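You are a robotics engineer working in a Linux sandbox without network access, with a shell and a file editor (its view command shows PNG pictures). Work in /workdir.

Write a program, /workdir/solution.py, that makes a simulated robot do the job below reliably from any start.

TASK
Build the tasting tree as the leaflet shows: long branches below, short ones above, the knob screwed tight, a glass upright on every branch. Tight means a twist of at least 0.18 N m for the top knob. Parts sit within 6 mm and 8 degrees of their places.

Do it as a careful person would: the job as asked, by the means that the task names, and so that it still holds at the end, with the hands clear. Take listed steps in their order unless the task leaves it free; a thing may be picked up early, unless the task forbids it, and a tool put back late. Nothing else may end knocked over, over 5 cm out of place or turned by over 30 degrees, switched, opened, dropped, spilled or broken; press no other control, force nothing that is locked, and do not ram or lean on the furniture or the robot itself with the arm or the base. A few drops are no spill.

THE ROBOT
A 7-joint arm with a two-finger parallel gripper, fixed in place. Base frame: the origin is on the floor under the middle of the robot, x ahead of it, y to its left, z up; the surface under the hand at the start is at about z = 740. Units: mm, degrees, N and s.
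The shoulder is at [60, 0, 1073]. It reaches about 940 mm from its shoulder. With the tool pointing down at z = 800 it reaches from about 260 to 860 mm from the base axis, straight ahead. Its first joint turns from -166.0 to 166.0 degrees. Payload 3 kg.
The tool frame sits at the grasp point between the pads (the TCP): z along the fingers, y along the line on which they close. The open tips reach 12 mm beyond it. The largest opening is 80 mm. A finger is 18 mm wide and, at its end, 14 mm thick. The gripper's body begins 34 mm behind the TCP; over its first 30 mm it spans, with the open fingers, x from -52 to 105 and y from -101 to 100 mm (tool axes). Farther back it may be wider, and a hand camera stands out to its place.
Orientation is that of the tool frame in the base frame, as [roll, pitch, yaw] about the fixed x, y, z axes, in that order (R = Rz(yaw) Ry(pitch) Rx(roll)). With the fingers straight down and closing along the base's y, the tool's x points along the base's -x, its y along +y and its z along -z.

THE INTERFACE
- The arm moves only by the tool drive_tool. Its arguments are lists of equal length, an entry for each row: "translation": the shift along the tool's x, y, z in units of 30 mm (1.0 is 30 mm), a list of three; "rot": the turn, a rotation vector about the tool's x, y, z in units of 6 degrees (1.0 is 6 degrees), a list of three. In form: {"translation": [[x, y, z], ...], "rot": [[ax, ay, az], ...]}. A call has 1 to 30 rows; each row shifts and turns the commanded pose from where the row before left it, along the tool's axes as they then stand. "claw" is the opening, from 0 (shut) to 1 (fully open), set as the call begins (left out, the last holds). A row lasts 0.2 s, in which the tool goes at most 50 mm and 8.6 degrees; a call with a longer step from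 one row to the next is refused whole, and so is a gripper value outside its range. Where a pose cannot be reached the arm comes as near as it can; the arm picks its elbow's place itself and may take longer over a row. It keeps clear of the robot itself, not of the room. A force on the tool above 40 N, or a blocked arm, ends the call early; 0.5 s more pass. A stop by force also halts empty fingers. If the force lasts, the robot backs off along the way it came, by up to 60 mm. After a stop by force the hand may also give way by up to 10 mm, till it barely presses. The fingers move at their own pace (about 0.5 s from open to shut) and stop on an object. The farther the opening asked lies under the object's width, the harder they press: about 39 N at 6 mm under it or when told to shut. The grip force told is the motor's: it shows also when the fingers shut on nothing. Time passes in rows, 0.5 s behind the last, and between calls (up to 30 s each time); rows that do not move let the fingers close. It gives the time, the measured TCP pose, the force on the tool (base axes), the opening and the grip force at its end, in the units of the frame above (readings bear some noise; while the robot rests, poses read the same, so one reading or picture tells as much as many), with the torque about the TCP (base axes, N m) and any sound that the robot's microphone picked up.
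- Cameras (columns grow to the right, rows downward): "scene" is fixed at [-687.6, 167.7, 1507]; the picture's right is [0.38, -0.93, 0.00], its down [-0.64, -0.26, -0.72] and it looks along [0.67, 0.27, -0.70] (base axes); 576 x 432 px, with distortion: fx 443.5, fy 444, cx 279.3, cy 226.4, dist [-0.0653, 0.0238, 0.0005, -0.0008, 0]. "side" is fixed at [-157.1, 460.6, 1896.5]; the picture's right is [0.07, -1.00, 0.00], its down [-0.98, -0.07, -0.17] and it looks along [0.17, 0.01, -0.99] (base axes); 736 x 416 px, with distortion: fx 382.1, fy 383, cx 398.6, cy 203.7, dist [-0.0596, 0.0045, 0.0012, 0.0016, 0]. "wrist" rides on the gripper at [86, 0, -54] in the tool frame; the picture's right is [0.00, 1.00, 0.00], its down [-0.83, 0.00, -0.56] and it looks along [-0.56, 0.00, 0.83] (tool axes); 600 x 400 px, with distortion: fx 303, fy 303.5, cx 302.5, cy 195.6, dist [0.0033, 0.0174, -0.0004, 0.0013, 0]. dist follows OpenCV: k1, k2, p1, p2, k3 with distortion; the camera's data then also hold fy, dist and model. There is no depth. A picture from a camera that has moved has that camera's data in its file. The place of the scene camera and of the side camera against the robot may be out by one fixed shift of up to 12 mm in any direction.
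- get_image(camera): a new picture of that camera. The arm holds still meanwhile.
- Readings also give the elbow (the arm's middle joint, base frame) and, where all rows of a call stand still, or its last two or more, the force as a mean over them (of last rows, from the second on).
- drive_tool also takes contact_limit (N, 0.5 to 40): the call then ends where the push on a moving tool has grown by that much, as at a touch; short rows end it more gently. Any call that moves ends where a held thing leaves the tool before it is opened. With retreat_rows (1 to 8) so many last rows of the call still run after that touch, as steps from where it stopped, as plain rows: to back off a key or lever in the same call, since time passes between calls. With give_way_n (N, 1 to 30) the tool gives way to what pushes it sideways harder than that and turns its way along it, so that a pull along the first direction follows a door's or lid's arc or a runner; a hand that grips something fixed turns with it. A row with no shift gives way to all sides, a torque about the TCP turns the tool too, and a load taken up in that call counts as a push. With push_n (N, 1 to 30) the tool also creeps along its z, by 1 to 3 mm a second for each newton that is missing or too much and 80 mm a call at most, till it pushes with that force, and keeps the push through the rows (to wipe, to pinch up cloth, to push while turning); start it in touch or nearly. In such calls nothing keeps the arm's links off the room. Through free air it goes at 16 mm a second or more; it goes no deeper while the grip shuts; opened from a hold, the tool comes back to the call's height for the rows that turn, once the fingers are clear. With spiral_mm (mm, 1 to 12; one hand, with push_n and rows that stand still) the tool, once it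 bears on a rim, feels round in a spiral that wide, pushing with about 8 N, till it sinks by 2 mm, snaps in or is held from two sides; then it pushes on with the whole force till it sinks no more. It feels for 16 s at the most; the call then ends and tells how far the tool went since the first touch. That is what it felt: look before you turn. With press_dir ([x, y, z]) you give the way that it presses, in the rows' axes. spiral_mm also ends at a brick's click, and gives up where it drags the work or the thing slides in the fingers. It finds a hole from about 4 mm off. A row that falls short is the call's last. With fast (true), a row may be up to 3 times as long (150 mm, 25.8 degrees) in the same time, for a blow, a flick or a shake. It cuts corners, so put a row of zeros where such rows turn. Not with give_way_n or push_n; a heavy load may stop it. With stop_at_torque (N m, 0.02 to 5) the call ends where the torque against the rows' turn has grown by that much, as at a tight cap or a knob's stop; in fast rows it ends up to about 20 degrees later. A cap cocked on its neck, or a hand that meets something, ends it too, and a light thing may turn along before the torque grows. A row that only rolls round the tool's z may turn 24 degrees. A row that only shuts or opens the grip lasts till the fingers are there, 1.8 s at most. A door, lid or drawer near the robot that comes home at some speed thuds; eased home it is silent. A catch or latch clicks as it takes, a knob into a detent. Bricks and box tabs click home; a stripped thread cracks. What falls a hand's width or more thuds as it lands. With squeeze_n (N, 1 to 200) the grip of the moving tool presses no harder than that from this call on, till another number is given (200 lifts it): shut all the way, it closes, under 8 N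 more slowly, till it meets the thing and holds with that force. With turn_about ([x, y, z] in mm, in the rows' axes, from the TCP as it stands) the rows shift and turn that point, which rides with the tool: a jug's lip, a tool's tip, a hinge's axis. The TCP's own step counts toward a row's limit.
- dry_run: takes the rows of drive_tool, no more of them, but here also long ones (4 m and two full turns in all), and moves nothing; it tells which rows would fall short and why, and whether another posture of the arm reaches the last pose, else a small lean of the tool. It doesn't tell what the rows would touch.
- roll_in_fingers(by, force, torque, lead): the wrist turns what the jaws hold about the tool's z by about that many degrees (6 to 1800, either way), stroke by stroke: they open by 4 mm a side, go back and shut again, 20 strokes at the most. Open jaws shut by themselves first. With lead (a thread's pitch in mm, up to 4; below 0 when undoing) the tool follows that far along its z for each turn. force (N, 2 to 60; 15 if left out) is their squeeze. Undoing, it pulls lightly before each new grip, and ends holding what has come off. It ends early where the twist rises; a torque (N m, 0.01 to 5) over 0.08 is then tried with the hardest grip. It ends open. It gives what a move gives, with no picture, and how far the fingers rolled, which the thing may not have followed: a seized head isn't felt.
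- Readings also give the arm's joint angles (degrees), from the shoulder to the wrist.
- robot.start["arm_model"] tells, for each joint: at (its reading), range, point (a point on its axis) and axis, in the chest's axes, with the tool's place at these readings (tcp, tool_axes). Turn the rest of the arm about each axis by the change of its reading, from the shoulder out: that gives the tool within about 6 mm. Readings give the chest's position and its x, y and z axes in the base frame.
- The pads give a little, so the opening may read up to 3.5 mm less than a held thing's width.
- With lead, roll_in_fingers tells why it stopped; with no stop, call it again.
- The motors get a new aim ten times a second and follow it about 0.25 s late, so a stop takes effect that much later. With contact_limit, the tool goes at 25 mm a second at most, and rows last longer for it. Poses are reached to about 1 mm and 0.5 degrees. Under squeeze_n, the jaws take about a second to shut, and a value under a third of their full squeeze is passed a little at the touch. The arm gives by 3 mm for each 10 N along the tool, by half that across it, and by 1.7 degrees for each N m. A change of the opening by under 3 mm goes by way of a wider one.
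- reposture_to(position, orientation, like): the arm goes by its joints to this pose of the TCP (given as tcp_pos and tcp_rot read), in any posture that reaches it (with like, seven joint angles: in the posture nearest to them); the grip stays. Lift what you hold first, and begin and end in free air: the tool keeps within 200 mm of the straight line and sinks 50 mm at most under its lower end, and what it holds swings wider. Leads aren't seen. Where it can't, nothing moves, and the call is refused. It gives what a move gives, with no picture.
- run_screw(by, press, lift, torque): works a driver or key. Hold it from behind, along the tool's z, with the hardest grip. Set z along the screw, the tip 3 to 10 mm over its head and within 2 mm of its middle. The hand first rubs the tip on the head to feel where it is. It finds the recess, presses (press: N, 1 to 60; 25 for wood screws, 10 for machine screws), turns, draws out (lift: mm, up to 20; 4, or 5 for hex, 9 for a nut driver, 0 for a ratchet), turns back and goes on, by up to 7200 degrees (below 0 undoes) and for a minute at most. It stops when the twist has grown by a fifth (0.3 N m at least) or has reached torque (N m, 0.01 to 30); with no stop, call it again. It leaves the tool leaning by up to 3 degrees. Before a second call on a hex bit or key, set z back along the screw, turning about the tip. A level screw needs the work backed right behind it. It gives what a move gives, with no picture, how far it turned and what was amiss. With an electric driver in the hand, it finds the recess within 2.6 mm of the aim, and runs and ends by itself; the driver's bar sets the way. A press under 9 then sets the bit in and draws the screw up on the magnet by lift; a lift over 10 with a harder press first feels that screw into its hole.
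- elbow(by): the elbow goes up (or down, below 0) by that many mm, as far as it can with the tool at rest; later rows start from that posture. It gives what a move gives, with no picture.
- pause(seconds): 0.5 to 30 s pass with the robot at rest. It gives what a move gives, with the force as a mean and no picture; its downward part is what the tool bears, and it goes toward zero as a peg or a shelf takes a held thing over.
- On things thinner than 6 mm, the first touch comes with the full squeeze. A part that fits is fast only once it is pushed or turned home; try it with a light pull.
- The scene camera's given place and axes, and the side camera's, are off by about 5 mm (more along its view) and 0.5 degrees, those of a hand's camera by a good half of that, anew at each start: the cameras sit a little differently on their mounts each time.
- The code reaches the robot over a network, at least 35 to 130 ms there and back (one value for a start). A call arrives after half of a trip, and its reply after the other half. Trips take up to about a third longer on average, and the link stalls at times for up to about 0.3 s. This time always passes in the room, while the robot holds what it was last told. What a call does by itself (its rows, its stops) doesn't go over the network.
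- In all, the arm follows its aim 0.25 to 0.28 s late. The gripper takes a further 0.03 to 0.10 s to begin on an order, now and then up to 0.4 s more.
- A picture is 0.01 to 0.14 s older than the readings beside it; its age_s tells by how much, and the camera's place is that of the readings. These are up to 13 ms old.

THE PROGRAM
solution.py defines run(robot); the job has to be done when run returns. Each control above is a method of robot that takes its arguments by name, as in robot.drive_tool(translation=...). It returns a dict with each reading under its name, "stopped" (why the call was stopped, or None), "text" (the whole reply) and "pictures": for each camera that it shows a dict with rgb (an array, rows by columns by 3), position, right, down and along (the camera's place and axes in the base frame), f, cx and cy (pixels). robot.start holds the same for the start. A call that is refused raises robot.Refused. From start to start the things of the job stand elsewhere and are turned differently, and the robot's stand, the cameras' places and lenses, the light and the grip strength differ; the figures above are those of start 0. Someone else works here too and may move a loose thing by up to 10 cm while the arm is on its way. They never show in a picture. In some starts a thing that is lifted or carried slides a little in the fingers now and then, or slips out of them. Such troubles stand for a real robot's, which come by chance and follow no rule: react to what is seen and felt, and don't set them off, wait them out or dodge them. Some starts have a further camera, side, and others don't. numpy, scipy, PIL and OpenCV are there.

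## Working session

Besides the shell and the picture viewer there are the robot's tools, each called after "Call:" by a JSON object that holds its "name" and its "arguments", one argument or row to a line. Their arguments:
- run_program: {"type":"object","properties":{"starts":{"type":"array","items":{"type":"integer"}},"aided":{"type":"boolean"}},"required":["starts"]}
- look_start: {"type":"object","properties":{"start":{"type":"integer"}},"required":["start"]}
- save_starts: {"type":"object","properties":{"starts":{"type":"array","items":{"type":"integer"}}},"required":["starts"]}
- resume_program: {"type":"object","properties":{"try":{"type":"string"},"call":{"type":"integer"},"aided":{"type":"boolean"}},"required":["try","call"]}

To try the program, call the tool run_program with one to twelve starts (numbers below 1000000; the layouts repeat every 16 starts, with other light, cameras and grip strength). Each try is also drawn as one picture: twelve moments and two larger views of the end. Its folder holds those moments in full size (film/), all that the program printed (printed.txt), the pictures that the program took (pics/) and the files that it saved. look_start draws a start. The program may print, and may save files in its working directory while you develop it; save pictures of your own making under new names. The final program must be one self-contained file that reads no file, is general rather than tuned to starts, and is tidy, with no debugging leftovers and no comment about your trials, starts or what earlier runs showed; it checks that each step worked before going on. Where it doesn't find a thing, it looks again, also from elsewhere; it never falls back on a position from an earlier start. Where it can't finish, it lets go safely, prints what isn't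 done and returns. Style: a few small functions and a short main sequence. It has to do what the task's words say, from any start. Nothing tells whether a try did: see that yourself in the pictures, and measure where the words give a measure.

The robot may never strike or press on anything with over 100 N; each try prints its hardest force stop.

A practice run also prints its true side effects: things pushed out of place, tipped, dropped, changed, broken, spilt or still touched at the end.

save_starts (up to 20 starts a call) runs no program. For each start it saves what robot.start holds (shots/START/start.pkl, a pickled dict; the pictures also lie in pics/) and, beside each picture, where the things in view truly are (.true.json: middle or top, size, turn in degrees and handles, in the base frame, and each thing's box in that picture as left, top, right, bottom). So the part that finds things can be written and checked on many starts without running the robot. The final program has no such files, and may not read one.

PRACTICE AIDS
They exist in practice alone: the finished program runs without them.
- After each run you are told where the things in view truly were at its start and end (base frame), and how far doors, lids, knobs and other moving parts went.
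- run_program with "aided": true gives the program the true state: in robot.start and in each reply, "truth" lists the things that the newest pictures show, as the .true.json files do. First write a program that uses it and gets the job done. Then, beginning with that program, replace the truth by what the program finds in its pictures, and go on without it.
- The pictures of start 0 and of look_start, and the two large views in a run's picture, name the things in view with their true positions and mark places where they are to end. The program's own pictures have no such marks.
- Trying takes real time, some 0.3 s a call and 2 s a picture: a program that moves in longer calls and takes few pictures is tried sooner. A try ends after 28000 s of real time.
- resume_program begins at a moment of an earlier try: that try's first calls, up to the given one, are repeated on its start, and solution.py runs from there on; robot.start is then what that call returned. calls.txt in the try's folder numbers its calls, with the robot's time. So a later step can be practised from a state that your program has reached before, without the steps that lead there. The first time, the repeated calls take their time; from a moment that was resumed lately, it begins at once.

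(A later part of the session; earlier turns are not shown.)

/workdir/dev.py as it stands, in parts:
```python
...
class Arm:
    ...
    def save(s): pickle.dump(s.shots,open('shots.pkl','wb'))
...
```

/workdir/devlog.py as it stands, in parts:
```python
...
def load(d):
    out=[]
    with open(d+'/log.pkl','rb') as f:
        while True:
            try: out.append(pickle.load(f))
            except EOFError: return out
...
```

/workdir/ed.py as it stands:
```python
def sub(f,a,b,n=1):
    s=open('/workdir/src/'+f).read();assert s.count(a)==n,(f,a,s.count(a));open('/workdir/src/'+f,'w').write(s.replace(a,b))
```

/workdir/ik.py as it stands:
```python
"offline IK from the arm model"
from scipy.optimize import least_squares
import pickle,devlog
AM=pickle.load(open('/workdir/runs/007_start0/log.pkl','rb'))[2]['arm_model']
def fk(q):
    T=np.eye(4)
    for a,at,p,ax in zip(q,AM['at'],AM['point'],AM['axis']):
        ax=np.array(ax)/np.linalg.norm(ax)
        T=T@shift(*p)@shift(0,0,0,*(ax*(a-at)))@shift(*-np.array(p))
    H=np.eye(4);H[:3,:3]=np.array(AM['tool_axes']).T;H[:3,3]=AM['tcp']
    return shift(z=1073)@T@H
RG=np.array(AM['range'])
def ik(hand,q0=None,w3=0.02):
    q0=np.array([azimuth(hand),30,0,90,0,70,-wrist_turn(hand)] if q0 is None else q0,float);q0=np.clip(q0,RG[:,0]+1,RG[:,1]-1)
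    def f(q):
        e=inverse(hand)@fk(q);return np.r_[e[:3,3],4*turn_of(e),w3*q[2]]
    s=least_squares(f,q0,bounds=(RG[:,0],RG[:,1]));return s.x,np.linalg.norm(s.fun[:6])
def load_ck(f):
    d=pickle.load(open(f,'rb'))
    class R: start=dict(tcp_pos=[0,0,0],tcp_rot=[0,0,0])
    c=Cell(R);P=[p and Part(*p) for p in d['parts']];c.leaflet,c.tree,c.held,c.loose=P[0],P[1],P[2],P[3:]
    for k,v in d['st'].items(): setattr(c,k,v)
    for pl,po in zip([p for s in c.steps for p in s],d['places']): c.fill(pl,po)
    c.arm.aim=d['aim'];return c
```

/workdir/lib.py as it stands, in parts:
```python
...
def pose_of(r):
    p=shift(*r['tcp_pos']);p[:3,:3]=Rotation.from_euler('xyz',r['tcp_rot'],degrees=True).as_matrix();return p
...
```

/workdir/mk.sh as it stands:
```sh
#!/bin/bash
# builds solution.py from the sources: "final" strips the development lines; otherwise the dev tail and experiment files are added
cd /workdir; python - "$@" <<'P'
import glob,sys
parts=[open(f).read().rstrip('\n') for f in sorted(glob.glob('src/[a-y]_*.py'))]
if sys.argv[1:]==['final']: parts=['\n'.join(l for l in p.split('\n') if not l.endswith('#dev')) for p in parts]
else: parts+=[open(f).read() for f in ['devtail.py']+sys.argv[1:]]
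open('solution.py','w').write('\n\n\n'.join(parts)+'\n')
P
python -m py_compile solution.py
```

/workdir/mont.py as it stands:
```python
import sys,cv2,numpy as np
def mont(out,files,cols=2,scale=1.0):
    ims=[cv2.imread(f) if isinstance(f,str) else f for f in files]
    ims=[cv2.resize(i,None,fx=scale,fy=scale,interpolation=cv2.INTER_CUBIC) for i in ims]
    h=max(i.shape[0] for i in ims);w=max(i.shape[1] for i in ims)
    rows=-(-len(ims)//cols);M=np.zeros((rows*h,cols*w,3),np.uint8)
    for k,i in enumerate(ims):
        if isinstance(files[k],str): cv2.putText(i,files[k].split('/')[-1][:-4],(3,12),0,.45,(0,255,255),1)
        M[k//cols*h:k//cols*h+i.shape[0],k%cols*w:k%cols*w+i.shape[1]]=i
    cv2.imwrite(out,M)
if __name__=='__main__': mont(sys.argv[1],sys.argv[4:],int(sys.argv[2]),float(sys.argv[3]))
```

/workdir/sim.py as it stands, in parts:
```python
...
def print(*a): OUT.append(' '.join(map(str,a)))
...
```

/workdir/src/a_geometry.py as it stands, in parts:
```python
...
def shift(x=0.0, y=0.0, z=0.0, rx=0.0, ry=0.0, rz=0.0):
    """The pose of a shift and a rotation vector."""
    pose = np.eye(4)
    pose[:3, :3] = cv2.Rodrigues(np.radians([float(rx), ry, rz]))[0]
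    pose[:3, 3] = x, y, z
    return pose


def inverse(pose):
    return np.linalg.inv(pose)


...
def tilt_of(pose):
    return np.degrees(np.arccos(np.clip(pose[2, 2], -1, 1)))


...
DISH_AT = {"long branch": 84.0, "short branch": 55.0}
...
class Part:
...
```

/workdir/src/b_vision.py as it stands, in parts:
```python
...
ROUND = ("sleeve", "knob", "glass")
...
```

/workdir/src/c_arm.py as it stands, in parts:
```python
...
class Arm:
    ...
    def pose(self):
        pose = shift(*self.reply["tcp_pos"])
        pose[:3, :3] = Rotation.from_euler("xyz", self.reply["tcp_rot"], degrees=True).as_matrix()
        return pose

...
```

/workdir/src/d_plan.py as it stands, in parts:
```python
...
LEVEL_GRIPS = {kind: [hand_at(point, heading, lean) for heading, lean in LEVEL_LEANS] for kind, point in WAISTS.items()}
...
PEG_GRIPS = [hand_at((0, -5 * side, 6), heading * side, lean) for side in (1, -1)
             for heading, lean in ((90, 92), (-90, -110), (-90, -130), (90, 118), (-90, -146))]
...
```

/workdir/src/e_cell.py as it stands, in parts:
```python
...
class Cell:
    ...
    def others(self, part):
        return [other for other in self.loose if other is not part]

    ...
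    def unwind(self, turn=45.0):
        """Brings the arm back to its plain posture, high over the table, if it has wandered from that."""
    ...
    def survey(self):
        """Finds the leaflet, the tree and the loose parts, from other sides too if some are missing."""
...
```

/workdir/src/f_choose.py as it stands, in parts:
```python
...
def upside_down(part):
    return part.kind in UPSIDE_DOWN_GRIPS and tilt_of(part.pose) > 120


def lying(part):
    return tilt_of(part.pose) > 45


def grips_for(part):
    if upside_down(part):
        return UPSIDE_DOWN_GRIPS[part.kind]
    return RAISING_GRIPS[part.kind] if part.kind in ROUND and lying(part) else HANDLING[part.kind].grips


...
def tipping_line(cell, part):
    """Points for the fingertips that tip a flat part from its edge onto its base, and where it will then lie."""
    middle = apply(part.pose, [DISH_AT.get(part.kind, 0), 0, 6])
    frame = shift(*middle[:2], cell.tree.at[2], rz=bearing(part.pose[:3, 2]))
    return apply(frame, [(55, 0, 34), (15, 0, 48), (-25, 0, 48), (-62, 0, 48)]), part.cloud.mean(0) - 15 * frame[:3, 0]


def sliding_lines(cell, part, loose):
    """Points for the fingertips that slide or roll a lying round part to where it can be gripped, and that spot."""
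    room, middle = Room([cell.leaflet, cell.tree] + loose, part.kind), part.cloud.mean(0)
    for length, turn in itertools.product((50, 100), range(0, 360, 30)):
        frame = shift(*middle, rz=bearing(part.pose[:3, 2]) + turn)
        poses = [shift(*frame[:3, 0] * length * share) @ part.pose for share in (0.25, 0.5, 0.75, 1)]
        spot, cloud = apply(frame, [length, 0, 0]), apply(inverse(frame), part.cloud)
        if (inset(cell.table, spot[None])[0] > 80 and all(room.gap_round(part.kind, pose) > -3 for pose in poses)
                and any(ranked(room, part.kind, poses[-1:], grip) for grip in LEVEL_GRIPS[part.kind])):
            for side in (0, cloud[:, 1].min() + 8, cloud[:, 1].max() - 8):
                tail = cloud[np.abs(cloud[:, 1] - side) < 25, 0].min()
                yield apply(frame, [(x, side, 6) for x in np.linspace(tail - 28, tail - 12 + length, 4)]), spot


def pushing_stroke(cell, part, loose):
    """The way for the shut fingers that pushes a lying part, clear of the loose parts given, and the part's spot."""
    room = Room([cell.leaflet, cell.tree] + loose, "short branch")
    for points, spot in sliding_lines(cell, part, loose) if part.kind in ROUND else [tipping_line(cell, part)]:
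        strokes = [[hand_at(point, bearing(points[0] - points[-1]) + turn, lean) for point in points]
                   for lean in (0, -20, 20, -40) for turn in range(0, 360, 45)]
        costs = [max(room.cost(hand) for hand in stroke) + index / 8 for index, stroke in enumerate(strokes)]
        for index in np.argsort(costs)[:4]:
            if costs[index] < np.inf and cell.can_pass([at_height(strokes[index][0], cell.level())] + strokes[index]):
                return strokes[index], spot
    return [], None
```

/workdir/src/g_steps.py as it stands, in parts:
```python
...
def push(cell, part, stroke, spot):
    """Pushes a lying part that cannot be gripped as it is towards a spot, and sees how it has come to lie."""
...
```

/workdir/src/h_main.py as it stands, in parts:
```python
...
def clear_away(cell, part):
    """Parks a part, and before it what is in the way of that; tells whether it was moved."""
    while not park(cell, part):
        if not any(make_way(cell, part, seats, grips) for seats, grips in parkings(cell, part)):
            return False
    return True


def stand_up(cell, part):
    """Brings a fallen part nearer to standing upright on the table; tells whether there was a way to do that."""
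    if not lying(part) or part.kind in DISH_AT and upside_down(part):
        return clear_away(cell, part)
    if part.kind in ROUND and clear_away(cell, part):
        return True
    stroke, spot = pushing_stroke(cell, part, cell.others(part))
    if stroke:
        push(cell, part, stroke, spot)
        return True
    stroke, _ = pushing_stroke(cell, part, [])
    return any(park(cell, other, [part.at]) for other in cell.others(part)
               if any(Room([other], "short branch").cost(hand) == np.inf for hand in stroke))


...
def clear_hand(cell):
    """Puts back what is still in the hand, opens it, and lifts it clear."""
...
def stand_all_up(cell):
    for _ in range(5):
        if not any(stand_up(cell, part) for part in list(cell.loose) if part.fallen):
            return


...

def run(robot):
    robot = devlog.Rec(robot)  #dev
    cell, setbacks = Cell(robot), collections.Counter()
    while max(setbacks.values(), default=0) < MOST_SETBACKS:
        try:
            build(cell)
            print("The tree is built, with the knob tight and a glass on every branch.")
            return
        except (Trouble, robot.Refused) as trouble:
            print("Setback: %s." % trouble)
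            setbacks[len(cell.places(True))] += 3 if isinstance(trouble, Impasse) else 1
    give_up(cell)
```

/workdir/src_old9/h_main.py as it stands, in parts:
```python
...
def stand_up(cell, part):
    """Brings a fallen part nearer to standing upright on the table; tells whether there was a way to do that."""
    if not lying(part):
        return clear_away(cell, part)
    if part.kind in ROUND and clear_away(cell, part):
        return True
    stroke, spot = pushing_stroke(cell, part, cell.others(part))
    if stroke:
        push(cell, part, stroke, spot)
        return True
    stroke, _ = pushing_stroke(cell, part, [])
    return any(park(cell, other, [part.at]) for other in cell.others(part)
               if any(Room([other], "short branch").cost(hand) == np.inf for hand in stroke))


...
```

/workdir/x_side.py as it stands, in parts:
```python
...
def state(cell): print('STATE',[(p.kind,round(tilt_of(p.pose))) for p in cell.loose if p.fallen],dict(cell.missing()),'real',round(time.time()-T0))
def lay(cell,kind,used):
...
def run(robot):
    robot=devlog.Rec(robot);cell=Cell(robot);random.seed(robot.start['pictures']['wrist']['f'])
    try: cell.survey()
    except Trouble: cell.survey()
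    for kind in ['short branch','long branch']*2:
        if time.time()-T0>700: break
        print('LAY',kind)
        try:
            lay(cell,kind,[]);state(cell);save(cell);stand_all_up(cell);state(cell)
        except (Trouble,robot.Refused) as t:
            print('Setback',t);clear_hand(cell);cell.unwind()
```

```bash
cd /workdir; python - <<'P'
from ed import sub
sub('h_main.py','''    if not lying(part) or part.kind in DISH_AT and upside_down(part):
        return clear_away(cell, part)
    if part.kind in ROUND and clear_away(cell, part):
''','''    if not lying(part):
        return clear_away(cell, part)
    if not on_edge(part) and clear_away(cell, part):
''')
sub('f_choose.py','''def grips_for(part):''','''def on_edge(part):
    return lying(part) and part.kind not in ROUND and not upside_down(part)


def grips_for(part):''')
sub('f_choose.py','''slide or roll a lying round part to''','''slide or roll a lying part to''')
sub('f_choose.py','''for grip in LEVEL_GRIPS[part.kind])):''','''for grip in LEVEL_GRIPS.get(part.kind, PEG_GRIPS))):''')
sub('f_choose.py','''in sliding_lines(cell, part, loose) if part.kind in ROUND else [tipping_line(cell, part)]:''','''in [tipping_line(cell, part)] if on_edge(part) else sliding_lines(cell, part, loose):''')
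s=open('x_side.py').read()
s=s.replace('''            lay(cell,kind,[]);state(cell);save(cell);stand_all_up(cell);state(cell)
        except (Trouble,robot.Refused) as t:
            print('Setback',t);clear_hand(cell);cell.unwind()
''','''            lay(cell,kind,[]);state(cell);invert(cell);state(cell);save(cell)
        except (Trouble,robot.Refused) as t:
            print('Setback',t);clear_hand(cell);cell.unwind()
        for again in range(4):
            try:
                if again: clear_hand(cell);cell.unwind();cell.survey();cell.doubted=None;state(cell)
                stand_all_up(cell);state(cell);break
            except (Trouble,robot.Refused) as t: print('Setback',t)
    print('\\n'*3000)
''')
s=s.replace('def run(robot):','''def invert(cell):
    for part in [p for p in cell.loose if on_edge(p)][-1:]:
        twin=Part(part.kind,part.pose@shift(z=12,rx=180))
        stroke,spot=pushing_stroke(cell,twin,cell.others(part))
        if stroke: push(cell,part,stroke[:3],spot)
def run(robot):''').replace('>700','>900')
open('x_inv.py','w').write(s)
P
./mk.sh x_inv.py
```

```text
(no output)
```

Call:
{"name": "run_program", "arguments": {
  "starts": [3,6,12,15]
}}

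```text
start 3: the program ran to its end; ended at 851 s after 329 calls; force stops 0; side effects: none; picture: runs/044_start3/film.png
truly, at the start (base frame, mm): tree foot middle [139.0, 613.0, 827.0], turned 161.0 degrees; trunk sleeve middle [217.0, 762.0, 775.0], turned 44.0 degrees; upper hub middle [-12.0, 512.0, 752.0], turned -7.0 degrees; long branch middle [-330.0, 419.0, 755.0], turned 174.0 degrees; tasting glass middle [282.0, 568.0, 774.0], turned 83.0 degrees; long branch middle [-259.0, 529.0, 755.0], turned 177.0 degrees; tasting glass middle [287.0, 482.0, 774.0], turned 1.0 degrees; long branch middle [-228.0, 600.0, 755.0], turned 176.0 degrees; tasting glass middle [382.0, 404.0, 774.0], turned 80.0 degrees; long branch middle [-198.0, 725.0, 755.0], turned -150.0 degrees; tasting glass middle [504.0, 492.0, 774.0], turned 169.0 degrees; short branch middle [-42.0, 420.0, 755.0], turned -6.0 degrees; tasting glass middle [359.0, 768.0, 774.0], turned 179.0 degrees; short branch middle [-86.0, 615.0, 755.0], turned 180.0 degrees; tasting glass middle [375.0, 551.0, 774.0], turned 13.0 degrees; short branch middle [154.0, 430.0, 755.0], turned 17.0 degrees
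truly, at the end (base frame, mm): tree foot middle [147.0, 682.0, 827.0], turned 159.0 degrees; trunk sleeve middle [217.0, 762.0, 775.0], turned 44.0 degrees; upper hub middle [460.0, 601.0, 752.0], turned 56.0 degrees; long branch middle [-330.0, 419.0, 755.0], turned 174.0 degrees; tasting glass middle [282.0, 568.0, 774.0], turned 83.0 degrees; long branch middle [420.0, 477.0, 755.0], turned -35.0 degrees; tasting glass middle [287.0, 482.0, 774.0], turned 1.0 degrees; long branch middle [578.0, 447.0, 755.0], turned -107.0 degrees; tasting glass middle [382.0, 404.0, 774.0], turned 80.0 degrees; long branch middle [-112.0, 699.0, 755.0], turned 140.0 degrees; tasting glass middle [504.0, 492.0, 774.0], turned 169.0 degrees; short branch middle [-42.0, 420.0, 755.0], turned -6.0 degrees; tasting glass middle [359.0, 768.0, 774.0], turned 179.0 degrees; short branch middle [-161.0, 545.0, 751.0], turned 80.0 degrees; tasting glass middle [375.0, 551.0, 774.0], turned 13.0 degrees; short branch middle [154.0, 430.0, 755.0], turned 17.0 degrees

start 6: the program ran to its end; ended at 946 s after 346 calls; force stops 0; side effects: none; picture: runs/044_start6/film.png
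truly, at the start (base frame, mm): tree foot middle [100.0, 503.0, 827.0], turned 0.0 degrees; trunk sleeve middle [112.0, 363.0, 775.0], turned -108.0 degrees; upper hub middle [362.0, 301.0, 752.0], turned -134.0 degrees; long branch middle [-239.0, 340.0, 755.0], turned -163.0 degrees; tasting glass middle [443.0, 667.0, 774.0], turned -119.0 degrees; long branch middle [-196.0, 429.0, 755.0], turned 172.0 degrees; tasting glass middle [194.0, 639.0, 774.0], turned -18.0 degrees; long branch middle [-277.0, 512.0, 755.0], turned -174.0 degrees; tasting glass middle [247.0, 490.0, 774.0], turned -146.0 degrees; long branch middle [-248.0, 602.0, 755.0], turned -180.0 degrees; tasting glass middle [499.0, 506.0, 774.0], turned -50.0 degrees; short branch middle [-41.0, 335.0, 755.0], turned -103.0 degrees; tasting glass middle [578.0, 354.0, 774.0], turned 17.0 degrees; short branch middle [-140.0, 536.0, 755.0], turned 77.0 degrees; tasting glass middle [376.0, 522.0, 774.0], turned 1.0 degrees; short branch middle [-228.0, 717.0, 755.0], turned -176.0 degrees
truly, at the end (base frame, mm): tree foot middle [100.0, 503.0, 827.0], turned 0.0 degrees; trunk sleeve middle [112.0, 363.0, 775.0], turned -108.0 degrees; upper hub middle [362.0, 301.0, 752.0], turned -134.0 degrees; long branch middle [-138.0, 660.0, 755.0], turned 17.0 degrees; tasting glass middle [443.0, 667.0, 774.0], turned -119.0 degrees; long branch middle [-196.0, 429.0, 755.0], turned 172.0 degrees; tasting glass middle [194.0, 639.0, 774.0], turned -18.0 degrees; long branch middle [-131.0, 335.0, 755.0], turned 84.0 degrees; tasting glass middle [247.0, 490.0, 774.0], turned -146.0 degrees; long branch middle [-229.0, 577.0, 755.0], turned 121.0 degrees; tasting glass middle [499.0, 506.0,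 774.0], turned -50.0 degrees; short branch middle [469.0, 372.0, 755.0], turned -10.0 degrees; tasting glass middle [578.0, 354.0, 774.0], turned 17.0 degrees; short branch middle [-162.0, 508.0, 751.0], turned 63.0 degrees; tasting glass middle [376.0, 522.0, 774.0], turned 1.0 degrees; short branch middle [-228.0, 717.0, 755.0], turned -176.0 degrees

start 12: the program ran to its end; ended at 525 s after 183 calls; force stops 0; side effects: none; picture: runs/044_start12/film.png
truly, at the start (base frame, mm): tree foot middle [50.0, 553.0, 827.0], turned 0.0 degrees; trunk sleeve middle [-164.0, 316.0, 775.0], turned -145.0 degrees; upper hub middle [93.0, 684.0, 752.0], turned 73.0 degrees; long branch middle [-341.0, 413.0, 755.0], turned -82.0 degrees; tasting glass middle [46.0, 350.0, 774.0], turned -38.0 degrees; long branch middle [-333.0, 687.0, 755.0], turned -175.0 degrees; tasting glass middle [500.0, 446.0, 774.0], turned 172.0 degrees; long branch middle [-30.0, 434.0, 755.0], turned 179.0 degrees; tasting glass middle [285.0, 370.0, 774.0], turned -163.0 degrees; long branch middle [-317.0, 568.0, 755.0], turned -166.0 degrees; tasting glass middle [487.0, 355.0, 774.0], turned 136.0 degrees; short branch middle [-89.0, 653.0, 755.0], turned -81.0 degrees; tasting glass middle [362.0, 618.0, 774.0], turned 118.0 degrees; short branch middle [-244.0, 472.0, 755.0], turned -171.0 degrees; tasting glass middle [347.0, 531.0, 774.0], turned -137.0 degrees; short branch middle [-112.0, 543.0, 755.0], turned -171.0 degrees
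truly, at the end (base frame, mm): tree foot middle [50.0, 553.0, 827.0], turned 0.0 degrees; trunk sleeve middle [-164.0, 316.0, 775.0], turned -145.0 degrees; upper hub middle [93.0, 684.0, 752.0], turned 73.0 degrees; long branch middle [-343.0, 418.0, 755.0], turned -82.0 degrees; tasting glass middle [46.0, 350.0, 774.0], turned -38.0 degrees; long branch middle [-333.0, 687.0, 755.0], turned -175.0 degrees; tasting glass middle [500.0, 446.0, 774.0], turned 172.0 degrees; long branch middle [-29.0, 434.0, 755.0], turned 179.0 degrees; tasting glass middle [285.0, 370.0, 774.0], turned -163.0 degrees; long branch middle [-317.0, 568.0, 755.0], turned -166.0 degrees; tasting glass middle [487.0, 355.0, 774.0], turned 136.0 degrees; short branch middle [-89.0, 653.0, 755.0], turned -81.0 degrees; tasting glass middle [362.0, 618.0, 774.0], turned 118.0 degrees; short branch middle [-244.0, 472.0, 755.0], turned -171.0 degrees; tasting glass middle [347.0, 531.0, 774.0], turned -137.0 degrees; short branch middle [610.0, 404.0, 755.0], turned -160.0 degrees

start 15: the program ran to its end; ended at 472 s after 186 calls; force stops 0; side effects: none; picture: runs/044_start15/film.png
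truly, at the start (base frame, mm): tree foot middle [267.0, 609.0, 827.0], turned 161.0 degrees; trunk sleeve middle [112.0, 523.0, 775.0], turned -6.0 degrees; upper hub middle [230.0, 459.0, 752.0], turned 99.0 degrees; long branch middle [-33.0, 540.0, 755.0], turned -163.0 degrees; tasting glass middle [416.0, 535.0, 774.0], turned 48.0 degrees; long branch middle [-236.0, 495.0, 755.0], turned 47.0 degrees; tasting glass middle [616.0, 553.0, 774.0], turned 32.0 degrees; long branch middle [-216.0, 607.0, 755.0], turned 178.0 degrees; tasting glass middle [463.0, 654.0, 774.0], turned -33.0 degrees; long branch middle [-276.0, 690.0, 755.0], turned -4.0 degrees; tasting glass middle [85.0, 738.0, 774.0], turned -172.0 degrees; short branch middle [122.0, 453.0, 755.0], turned -161.0 degrees; tasting glass middle [610.0, 666.0, 774.0], turned 55.0 degrees; short branch middle [-53.0, 441.0, 755.0], turned -36.0 degrees; tasting glass middle [513.0, 546.0, 774.0], turned -20.0 degrees; short branch middle [-41.0, 771.0, 755.0], turned 64.0 degrees
truly, at the end (base frame, mm): tree foot middle [267.0, 609.0, 827.0], turned 161.0 degrees; trunk sleeve middle [112.0, 523.0, 775.0], turned -6.0 degrees; upper hub middle [230.0, 459.0, 752.0], turned 99.0 degrees; long branch middle [-87.0, 469.0, 755.0], turned 71.0 degrees; tasting glass middle [416.0, 535.0, 774.0], turned 48.0 degrees; long branch middle [-236.0, 495.0, 755.0], turned 47.0 degrees; tasting glass middle [616.0, 553.0, 774.0], turned 32.0 degrees; long branch middle [-216.0, 607.0, 755.0], turned 178.0 degrees; tasting glass middle [463.0, 654.0, 774.0], turned -33.0 degrees; long branch middle [-276.0, 690.0, 755.0], turned -4.0 degrees; tasting glass middle [85.0, 738.0, 774.0], turned -172.0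 degrees; short branch middle [122.0, 453.0, 755.0], turned -161.0 degrees; tasting glass middle [610.0, 666.0, 774.0], turned 55.0 degrees; short branch middle [-31.0, 591.0, 751.0], turned -107.0 degrees; tasting glass middle [513.0, 546.0, 774.0], turned -20.0 degrees; short branch middle [-41.0, 771.0, 755.0], turned 64.0 degrees
```

```bash
cd /workdir; for s in 3 6 12 15; do echo "== $s"; grep -v "^  refit\|kinds\|hyp\|^$\|unwind\|calibrate" runs/044_start$s/printed.txt | cut -c1-135; done
```

```text
== 3
LAY short branch
pinch t 73.8 F [ 0.32 -0.03  0.88] w 2.7 g 41.7 [ 1.33 -0.04  0.37  0.01 -0.2  -0.17]  
laid t 89.9 F [-0.4 -0.6 -0.1] w 2.7 g 41.2 [ 0.35  0.72 -3.53 -0.23 -0.2  -0.25]  
  fallen short branch #7 [ 36.43 -33.18  -9.85  45.48 116.43 127.86] 0.62/905
STATE [('short branch', 89)] {} real 180
Pushing a lying short branch.
tipped t 147.0 F [0.4 0.6 1. ] w 0.0 g 31.8 [ 0.52 -0.27  0.27 -0.41 -0.2   0.03]  
  fallen short branch #8 [ 29.3   12.33  20.3   32.36 156.62  -6.92] 0.61/824
STATE [('short branch', 159)] {} real 244
CK p0_68 call 68 t 176.2 real 244
Moving a short branch to a free spot.
Setback the hand met something on its way to the short branch
STATE [] {} real 318
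STATE [] {} real 318
LAY long branch
pinch t 254.1 F [-0.08  0.    0.57] w 2.7 g 40.9 [-0.74  0.41  0.07 -0.   -0.1   0.19]  
laid t 273.0 F [ 0.2  0.2 -0.3] w 2.7 g 41.6 [ 0.76 -0.63 -4.83  0.08  0.2   0.06]  
  fallen long branch #16 [-47.8  -49.77  11.15 130.73  51.67  18.83] 0.60/918
STATE [('long branch', 139)] {} real 426
STATE [('long branch', 139)] {} real 426
CK p0_116 call 116 t 306.9 real 426
Moving a long branch to a free spot.
shut t 330.6 F [ 0.14  0.06 -0.05] w 7.1 g 41.1 [-1.16  0.01  0.19  0.02 -0.31 -0.02]  
  inhand long branch #18 [ 0.17  0.7   1.15 -0.44 -0.08 -0.33] 0.75/164
set down t 352.6 F [ 0.2 -0.3 -0.4] w 7.1 g 40.6 [ 0.41 -0.81 -3.52 -0.03 -0.05  0.14] row 11: the force on the tool changed b 
Setback the long branch did not stay where it was put
STATE [] {} real 542
STATE [] {} real 542
LAY short branch
pinch t 411.1 F [-0.17  0.18  0.42] w 2.8 g 40.8 [ 0.81  0.28 -0.03 -0.12  0.2  -0.03]  
laid t 427.6 F [ 0.  -0.7  0.4] w 2.7 g 41.2 [ 0.32 -0.26 -4.23  0.11 -0.2   0.1 ]  
  fallen short branch #26 [  7.94 -45.11 -10.14 -55.68 -75.07  50.53] 0.57/872
STATE [('short branch', 89)] {} real 627
Pushing a lying short branch.
tipped t 484.3 F [0.  0.6 0.5] w 0.1 g 31.9 [-0.41  0.14 -0.13 -0.   -0.3   0.01]  
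  fallen short branch #27 [-27.94 -22.26  20.28 122.09 111.38 -22.97] 0.65/782
STATE [('short branch', 159)] {} real 680
CK p0_189 call 189 t 510.9 real 680
Moving a long branch to a free spot.
shut t 539.9 F [0.03 0.25 0.6 ] w 3.3 g 41.0 [ 0.51 -0.63  0.27 -0.    0.3   0.04]  
set down t 558.4 F [-0.2 -0.7  1.4] w 3.3 g 41.7 [-0.52 -0.33  0.   -0.1   0.1  -0.11] row 9: the force on the tool changed by 
Moving a hub to a free spot.
shut t 580.1 F [-0.03 -0.16  0.13] w 58.2 g 40.5 [ 0.08  0.54 -0.73 -0.1  -0.2   0.01]  
set down t 595.5 F [-1.2 -0.2  0.7] w 58.2 g 40.6 [-0.23  0.87  0.3  -0.22 -0.1   0.1 ] row 9: the force on the tool changed by 
Moving a short branch to a free spot.
Setback the hand met something on its way to the short branch
STATE [] {} real 816
STATE [] {} real 816
LAY long branch
pinch t 664.4 F [ 0.13 -0.13  0.08] w 3.0 g 41.1 [-0.41 -0.    0.37 -0.02 -0.2  -0.04]  
laid t 680.7 F [-0.2  0.  -1.5] w 2.9 g 41.0 [ 0.15  0.23 -4.43  0.19  0.1   0.06]  
  fallen long branch #39 [ 34.1   65.39  -9.68  46.5  -87.44 -74.34] 0.66/956
STATE [('long branch', 90)] {} real 862
Pushing a lying long branch.
tipped t 738.6 F [ 0.7 -0.3  0. ] w 0.1 g 20.3 [-0.07 -0.81  0.67  0.2  -0.3  -0.26]  
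  fallen long branch #40 [  21.57   49.22    6.31   78.36 -130.61  -48.6 ] 0.65/887
STATE [('long branch', 139)] {} real 898
CK p0_291 call 291 t 765.3 real 898
Moving a long branch to a free spot.
shut t 787.3 F [-0.17 -0.06 -0.02] w 7.3 g 41.1 [ 0.64 -0.06  0.24  0.16 -0.15  0.26]  
  inhand long branch #42 [ 0.25  2.07  2.4  -3.12  0.07 -0.46] 0.73/165
set down t 810.0 F [ 0.2 -0.2 -0.5] w 7.3 g 41.3 [-0.49  0.69 -2.45 -0.28  0.17 -0.19] row 10: the force on the tool changed b 
Setback the long branch did not stay where it was put
STATE [] {} real 949
STATE [] {} real 949
== 6
LAY short branch
pinch t 44.5 F [-0.26 -0.18  0.6 ] w 2.8 g 42.2 [ 0.52 -0.08  1.    0.06 -0.2  -0.07]  
laid t 61.8 F [0.  0.4 0.5] w 2.7 g 42.0 [-0.65 -0.47 -3.7   0.07 -0.2   0.12]  
  fallen short branch #6 [-28.13  35.9   -9.93  77.23 -46.46 -15.36] 0.62/899
STATE [('short branch', 90)] {} real 147
Pushing a lying short branch.
tipped t 110.7 F [-1.5 -0.3  0.7] w 0.0 g 32.8 [ 0.85 -0.22 -0.5  -0.16 -0.1  -0.38]  
  fallen short branch #7 [ -33.44   -4.43   19.97 -160.27   58.43   28.26] 0.65/791
STATE [('short branch', 160)] {} real 218
CK p0_55 call 55 t 141.2 real 218
Moving a short branch to a free spot.
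shut t 167.4 F [0.03 0.23 2.63] w 7.1 g 42.1 [-0.63 -0.39  1.38  0.07 -0.07  0.22]  
  inhand short branch #9 [-0.28  1.1   1.46 -1.8   0.6   0.03] 0.70/94
set down t 191.3 F [ 0.9 -0.7  0.6] w 7.0 g 41.5 [-0.36  0.29 -1.11 -0.08  0.07 -0.21] row 9: the force on the tool changed by 
Setback the short branch did not stay where it was put
  fallen short branch #16 [-18.85 -19.36 -10.49 -85.13 -28.5   -4.44] 0.62/889
STATE [('short branch', 90)] {} real 402
Pushing a lying short branch.
tipped t 299.1 F [-0.8 -0.8 -0.3] w 0.0 g 32.9 [-0.51 -0.27 -0.4   0.13 -0.2   0.09]  
  fallen short branch #17 [-37.34  -1.79 -18.8    0.     0.   -10.35] 0.74/841
STATE [] {} real 466
LAY long branch
pinch t 354.2 F [-0.3   0.13  3.75] w 2.8 g 42.2 [-0.02  0.49  0.7  -0.06  0.1  -0.1 ]  
laid t 372.3 F [-0.1  0.6 -0.7] w 2.8 g 42.3 [-0.39  0.02 -4.6   0.21  0.   -0.27]  
  fallen long branch #19 [-45.39 -59.56  -8.37 -81.89 -45.4   25.69] 0.67/936
STATE [('long branch', 93)] {} real 571
Pushing a lying long branch.
tipped t 429.6 F [0.9 0.9 1.3] w 0.1 g 32.7 [ 0.24 -0.51  0.1   0.34 -0.   -0.11]  
  fallen long branch #20 [ -34.08  -42.36    5.7  -125.79  -65.11   24.27] 0.69/862
STATE [('long branch', 139)] {} real 632
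CK p0_159 call 159 t 459.3 real 632
Moving a long branch to a free spot.
shut t 479.8 F [0.16 0.05 0.38] w 7.5 g 42.3 [-0.49 -0.37  0.3   0.02 -0.1  -0.03]  
set down t 497.8 F [ 0.4 -1.  -0.4] w 7.5 g 41.9 [-0.09 -0.43  0.1   0.06  0.   -0.08] row 8: the force on the tool changed by 
Moving a long branch to a free spot.
shut t 513.8 F [-0.29  0.09 -0.12] w 7.0 g 41.3 [-0.65 -0.18 -0.5  -0.25  0.02 -0.05]  
  inhand long branch #24 [ 0.38  0.05  1.    0.73 -0.1  -0.21] 0.58/110
set down t 535.0 F [0.  0.8 0. ] w 7.5 g 41.8 [-0.36  0.41 -1.56  0.26 -0.05 -0.23] row 9: the force on the tool changed by 
Setback the long branch did not stay where it was put
STATE [] {} real 767
STATE [] {} real 767
LAY short branch
pinch t 593.6 F [-0.17  0.3   1.47] w 1.9 g 41.7 [-1.    0.82  1.3   0.05  0.1   0.1 ]  
laid t 609.3 F [ 0.   0.1 -1.4] w 1.6 g 42.2 [ 0.92 -0.26 -4.   -0.12 -0.1  -0.09]  
  fallen short branch #32 [ -6.13 -40.67  -9.06 -66.86 -62.61  36.42] 0.62/896
STATE [('short branch', 90)] {} real 823
Pushing a lying short branch.
tipped t 664.1 F [ 0.  -0.4 -0.5] w 0.1 g 32.9 [ 1.27 -1.02  1.4   0.1  -0.   -0.05]  
  fallen short branch #33 [-30.2  -12.13  19.91 138.21  92.71 -25.04] 0.65/811
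STATE [('short branch', 159)] {} real 859
CK p0_248 call 248 t 692.3 real 859
Moving a short branch to a free spot.
Setback the hand met something on its way to the short branch
STATE [] {} real 898
STATE [] {} real 898
LAY long branch
pinch t 765.5 F [0.23 0.09 3.19] w 2.5 g 42.1 [-0.73  0.19  1.1  -0.41  0.1  -0.02]  
laid t 782.4 F [ 0.3  0.3 -1. ] w 2.5 g 41.7 [-1.11  0.62 -3.7  -0.14 -0.1   0.02]  
  fallen long branch #41 [ -9.77  73.41  -9.08  70.13 -62.53 -43.05] 0.67/933
STATE [('long branch', 91)] {} real 939
Pushing a lying long branch.
tipped t 835.3 F [-0.2  0.1  0. ] w 0.1 g 32.8 [-0.27  0.49  0.6   0.2  -0.2   0.19]  
  fallen long branch #42 [-12.95  51.88   5.23 110.66 -92.69 -35.33] 0.65/903
STATE [('long branch', 138)] {} real 972
CK p0_310 call 310 t 864.2 real 972
Moving a long branch to a free spot.
shut t 884.5 F [-0.12 -0.25  0.18] w 7.2 g 42.2 [-0.57 -0.19  0.39  0.07 -0.11  0.11]  
  inhand long branch #44 [ 0.05  1.34  0.82 -0.27  0.01 -0.32] 0.78/166
set down t 905.9 F [-0.7  0.5 -0.3] w 7.2 g 41.9 [-0.79  1.33 -2.72 -0.1   0.28  0.38] row 10: the force on the tool changed b 
Setback the long branch did not stay where it was put
STATE [] {} real 1046
STATE [] {} real 1046
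== 12
LAY short branch
pinch t 42.4 F [ 0.05 -0.15  0.44] w 2.8 g 37.5 [ 0.44  0.71  0.11 -0.11  0.   -0.02]  
laid t 60.4 F [-0.4 -0.7 -0.1] w 2.8 g 37.3 [ 0.51 -0.27 -3.29 -0.01  0.1   0.06]  
  fallen short branch #6 [  33.34   32.19  -10.2   -56.64  107.74 -121.26] 0.55/903
STATE [('short branch', 90)] {} real 140
Pushing a lying short branch.
tipped t 116.7 F [-0.5  0.8  0.7] w 0.0 g 29.5 [-0.63  1.51  0.51 -0.07 -0.2  -0.08]  
  fallen short branch #7 [ 31.5   -6.01  20.1  -49.   152.63   8.49] 0.67/795
STATE [('short branch', 160)] {} real 210
CK p0_52 call 52 t 147.4 real 210
Moving a short branch to a free spot.
shut t 176.0 F [ 0.24 -0.15  2.46] w 7.2 g 36.9 [ 0.16 -0.43  0.68  0.14 -0.07 -0.12]  
  inhand short branch #9 [-0.49 -0.35  0.79 -2.12 -0.01 -0.01] 0.70/98
set down t 197.4 F [-0.2 -0.1  0. ] w 7.2 g 36.2 [ 0.7   0.91 -0.39  0.2   0.15 -0.03] row 9: the force on the tool changed by 
Setback the short branch did not stay where it was put
  fallen short branch #16 [ -8.19 -23.99 -10.85 -78.89 -44.04  12.89] 0.60/837
STATE [('short branch', 90)] {} real 398
Pushing a lying short branch.
tipped t 303.8 F [ 0.5 -0.1  0.4] w 0.0 g 28.8 [-0.16 -0.88 -0.39  0.11 -0.1  -0.01]  
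  fallen short branch #17 [-35.09 -14.18 -14.45  -1.01   2.98  11.32] 0.72/868
Moving a short branch to a free spot.
shut t 359.8 F [-0.18 -0.06  0.28] w 7.7 g 37.1 [-1.29 -0.62  0.21  0.11  0.16 -0.1 ]  
  inhand short branch #19 [ 0.03  0.02 -2.75  0.21 -1.24  0.12] 0.71/156
set down t 377.4 F [-0.4 -0.4  0.9] w 7.6 g 38.0 [-0.15  1.3   1.39 -0.1  -0.12  0.18] row 6: the force on the tool changed by 
STATE [] {} real 524
LAY long branch
Setback the hand met something on its way to the long branch
STATE [] {} real 559
LAY short branch
pinch t 423.1 F [-0.19 -0.1   3.89] w 2.6 g 37.5 [-0.8  -0.81  0.41  0.13  0.3  -0.5 ]  
laid t 446.1 F [-0.2 -0.2 -1.3] w 2.6 g 37.0 [-0.16  0.24 -4.39 -0.15  0.   -0.08]  
  fallen short branch #23 [  29.28   31.14  -14.61   -0.     -0.   -159.67] 0.72/891
STATE [] {} real 649
STATE [] {} real 649
CK p0_170 call 170 t 480.2 real 649
STATE [] {} real 649
LAY long branch
Setback the hand met something on its way to the long branch
STATE [] {} real 688
== 15
LAY short branch
Setback the hand met something on its way to the short branch
STATE [] {} real 82
LAY long branch
pinch t 67.3 F [-0.27  0.1   2.69] w 2.9 g 42.6 [0.17 0.56 0.62 0.02 0.2  0.23]  
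laid t 84.8 F [ 0.   0.6 -1.2] w 2.1 g 43.3 [-0.11 -0.37 -4.38  0.02  0.   -0.17]  
  fallen long branch #7 [-21.2  -70.59 -10.01 -73.48 -54.72  36.88] 0.65/981
STATE [('long branch', 90)] {} real 163
Pushing a lying long branch.
tipped t 138.5 F [0.3 0.2 2.3] w 0.1 g 29.3 [-0.34 -0.19  1.72 -0.13 -0.1   0.09]  
  fallen long branch #8 [ -22.15  -48.9     6.28 -117.5   -80.89   31.06] 0.62/905
STATE [('long branch', 138)] {} real 230
CK p0_64 call 64 t 166.2 real 230
Moving a short branch to a free spot.
shut t 191.2 F [ 0.   -0.05  0.12] w 7.3 g 43.1 [-0.45 -0.36 -0.58  0.1   0.1  -0.02]  
set down t 204.8 F [0.4 0.4 0.1] w 7.3 g 43.0 [-0.93 -0.38 -0.    0.07 -0.   -0.15] row 8: the force on the tool changed by 
Moving a long branch to a free spot.
shut t 222.8 F [0.04 0.06 0.23] w 7.4 g 43.0 [ 0.3  -0.49  0.13  0.16  0.13  0.11]  
  inhand long branch #12 [ 0.64  0.2   1.17  0.5   0.06 -0.41] 0.50/103
set down t 241.3 F [ 0.  -0.9 -0.2] w 7.4 g 42.9 [-0.23 -0.83 -0.07 -0.16  0.07  0.08] row 8: the force on the tool changed by 
Setback the long branch did not stay where it was put
STATE [] {} real 384
STATE [] {} real 384
LAY short branch
pinch t 295.5 F [-0.4   0.11  3.26] w 3.0 g 42.6 [ 0.17 -0.25  0.82  0.22 -0.1  -0.15]  
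laid t 311.5 F [ 0.3  0.7 -1.8] w 3.0 g 42.9 [-0.65  0.21 -4.28  0.03  0.2   0.19]  
  fallen short branch #20 [ 25.53  41.93 -10.51  40.07 -88.72 -68.79] 0.61/844
STATE [('short branch', 90)] {} real 478
Pushing a lying short branch.
tipped t 365.5 F [-0.4 -0.3 -0.4] w 0.0 g 25.7 [-0.21 -0.32  0.32 -0.    0.3   0.08]  
  fallen short branch #21 [-14.48  29.37  19.44 -92.43 134.6   17.53] 0.69/774
STATE [('short branch', 160)] {} real 534
CK p0_151 call 151 t 393.8 real 534
Moving a short branch to a free spot.
Setback the hand met something on its way to the short branch
STATE [] {} real 601
STATE [] {} real 601
LAY long branch
Setback the hand met something on its way to the long branch
STATE [] {} real 620
```

```bash
cd /workdir; cat devlog.py | head -50; grep -n "refit short\|Setback the hand" runs/044_start3/printed.txt runs/044_start6/printed.txt runs/044_start15/printed.txt runs/044_start12/printed.txt| cut -c1-150; cat > t20.py <<'P'
exec(open('lib.py').read());exec(open('ik.py').read())
for d,ck in (('044_start3','p0_68'),('044_start3','p0_189'),('044_start6','p0_248'),('044_start15','p0_151'),('044_start6','p0_55')):
    c=load_ck(f'runs/{d}/{ck}.ck');p=[p for p in c.loose if tilt_of(p.pose)>120][0];L=devlog.load('runs/'+d);n=int(ck[3:])
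    for i in range(n,len(L)):
        nm,k,r=L[i]
        if isinstance(r,dict) and 'tcp_pos' in r and k.get('contact_limit')==4 and np.linalg.norm(np.array(r['tcp_pos'])-p.at)<40:
            h=inverse(p.pose)@pose_of(r);print(d,i,'tcp in part',h[:3,3],'z',h[:3,2],'F part',p.pose[:3,:3].T@r['wrist_force'],'T tool',pose_of(r)[:3,:3].T@r['torque'],r['gripper_width'],(r['stopped'] or '')[:120]);break
P
python t20.py
```

```text
"""Development only: records every call of a run so that it can be replayed offline."""
import pickle,time
class Rec:
    def __init__(s,robot):
        s._r=robot;s.start=robot.start;s.Refused=robot.Refused;s._f=open('log.pkl','wb');pickle.dump(('start',{},robot.start),s._f);s.n=0
    def __getattr__(s,name):
        def call(**kw):
            try: r=getattr(s._r,name)(**kw)
            except s.Refused as e:
                pickle.dump((name,kw,e.args),s._f);s._f.flush();raise
            s.n+=1;s.last=r;pickle.dump((name,kw,r),s._f);s._f.flush();return r
        return call
def load(d):
    out=[]
    with open(d+'/log.pkl','rb') as f:
        while True:
            try: out.append(pickle.load(f))
            except EOFError: return out
class End(BaseException): pass
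class Replay:
    class Refused(Exception): pass
    def __init__(s,d):
        s.log=load(d);s.start=s.log[0][2];s.n=0
    def __getattr__(s,name):
        def call(**kw):
            s.n+=1
            if s.n>=len(s.log): raise End('log over')
            n,k,r=s.log[s.n]
            if n!=name: raise End(f'diverged at {s.n}: {name} instead of {n}')
            if isinstance(r,tuple): raise s.Refused(*r)
            return r
        return call
runs/044_start3/printed.txt:8:  refit short branch #6 [ 0.51 -0.3   0.    0.    0.   -0.81] 0.69/249
runs/044_start3/printed.txt:20:  refit short branch #9 [ 0.49 -1.32 -0.17  0.   -0.    0.  ] 0.61/210
runs/044_start3/printed.txt:22:Setback the hand met something on its way to the short branch
runs/044_start3/printed.txt:56:  refit short branch #25 [ 0.72  0.11  0.    0.    0.   -0.22] 0.67/249
runs/044_start3/printed.txt:80:  refit short branch #32 [-0.17 -1.99  0.09 -0.   -0.    0.  ] 0.64/211
runs/044_start3/printed.txt:82:Setback the hand met something on its way to the short branch
runs/044_start6/printed.txt:7:  refit short branch #5 [-1.14 -1.2   0.    0.    0.   -0.45] 0.68/249
runs/044_start6/printed.txt:19:  refit short branch #8 [-0.72  0.64  0.26  0.   -0.    0.  ] 0.59/201
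runs/044_start6/printed.txt:25:  refit short branch #10 [ 2.88  0.12  3.42  0.   -0.   -0.  ] 0.37/208
runs/044_start6/printed.txt:75:  refit short branch #31 [ 1.11 -2.54  0.    0.    0.    2.28] 0.67/248
runs/044_start6/printed.txt:87:  refit short branch #34 [-0.36 -0.93  0.13 -0.   -0.   -0.  ] 0.64/210
runs/044_start6/printed.txt:89:Setback the hand met something on its way to the short branch
runs/044_start15/printed.txt:7:  refit short branch #5 [-0.19 -0.37  0.    0.    0.   -0.99] 0.64/249
runs/044_start15/printed.txt:9:Setback the hand met something on its way to the short branch
runs/044_start15/printed.txt:24:  refit short branch #9 [-3.87  0.39  0.    0.    0.   -0.25] 0.81/199
runs/044_start15/printed.txt:28:  refit short branch #10 [ 0.53 -1.49  0.    0.    0.    1.09] 0.70/207
runs/044_start15/printed.txt:48:  refit short branch #19 [-1.07  0.01  0.    0.    0.   -1.18] 0.63/249
runs/044_start15/printed.txt:60:  refit short branch #22 [-0.19  2.22  0.11  0.    0.   -0.  ] 0.65/210
runs/044_start15/printed.txt:62:Setback the hand met something on its way to the short branch
runs/044_start15/printed.txt:74:Setback the hand met something on its way to the long branch
runs/044_start12/printed.txt:7:  refit short branch #5 [-1.25  0.94  0.    0.    0.   -1.89] 0.65/245
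runs/044_start12/printed.txt:20:  refit short branch #8 [-0.55  0.81  0.2  -0.    0.   -0.  ] 0.64/206
runs/044_start12/printed.txt:26:  refit short branch #10 [3.99 0.07 2.02 0.   0.   0.  ] 0.38/206
runs/044_start12/printed.txt:39:  refit short branch #18 [ 0.  0.  0. -0.  0.  0.] 0.69/222
runs/044_start12/printed.txt:45:  refit short branch #20 [-1.09  1.18  0.    0.    0.   -0.49] 0.74/221
runs/044_start12/printed.txt:50:Setback the hand met something on its way to the long branch
runs/044_start12/printed.txt:54:  refit short branch #22 [ 0.1  -0.89  0.    0.    0.    0.15] 0.69/249
runs/044_start12/printed.txt:67:Setback the hand met something on its way to the long branch
044_start3 74 tcp in part [0.28 4.61 5.17] z [ 0.   -0.56  0.83] F part [ 0.9   0.45 -0.34] T tool [-0.01  0.03 -0.05] 12.3 stopped in row 15: the force on the tool changed by as much as was asked; the commanded pose now lies on the row's line,
044_start3 235 tcp in part [-0.59  4.6   5.4 ] z [-0.   -0.56  0.83] F part [-0.49  0.29 -1.1 ] T tool [0.03 0.   0.01] 12.2 stopped in row 15: the force on the tool changed by as much as was asked; the commanded pose now lies on the row's line,
044_start6 254 tcp in part [0.44 4.96 5.06] z [ 0.   -0.56  0.83] F part [-0.31  0.52 -0.2 ] T tool [-0.05  0.   -0.01] 12.8 stopped in row 15: the force on the tool changed by as much as was asked; the commanded pose now lies on the row's line,
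044_start15 158 tcp in part [-1.52 -2.66  3.34] z [-0.    0.56  0.83] F part [-0.5   0.15 -1.2 ] T tool [-0.07  0.02 -0.  ] 12.5 stopped in row 15: the force on the tool changed by as much as was asked; the commanded pose now lies on the row's line,
044_start6 61 tcp in part [-1.67 -3.76  5.35] z [-0.    0.56  0.83] F part [-1.66  0.41 -1.74] T tool [0.02 0.02 0.01] 12.6 
```

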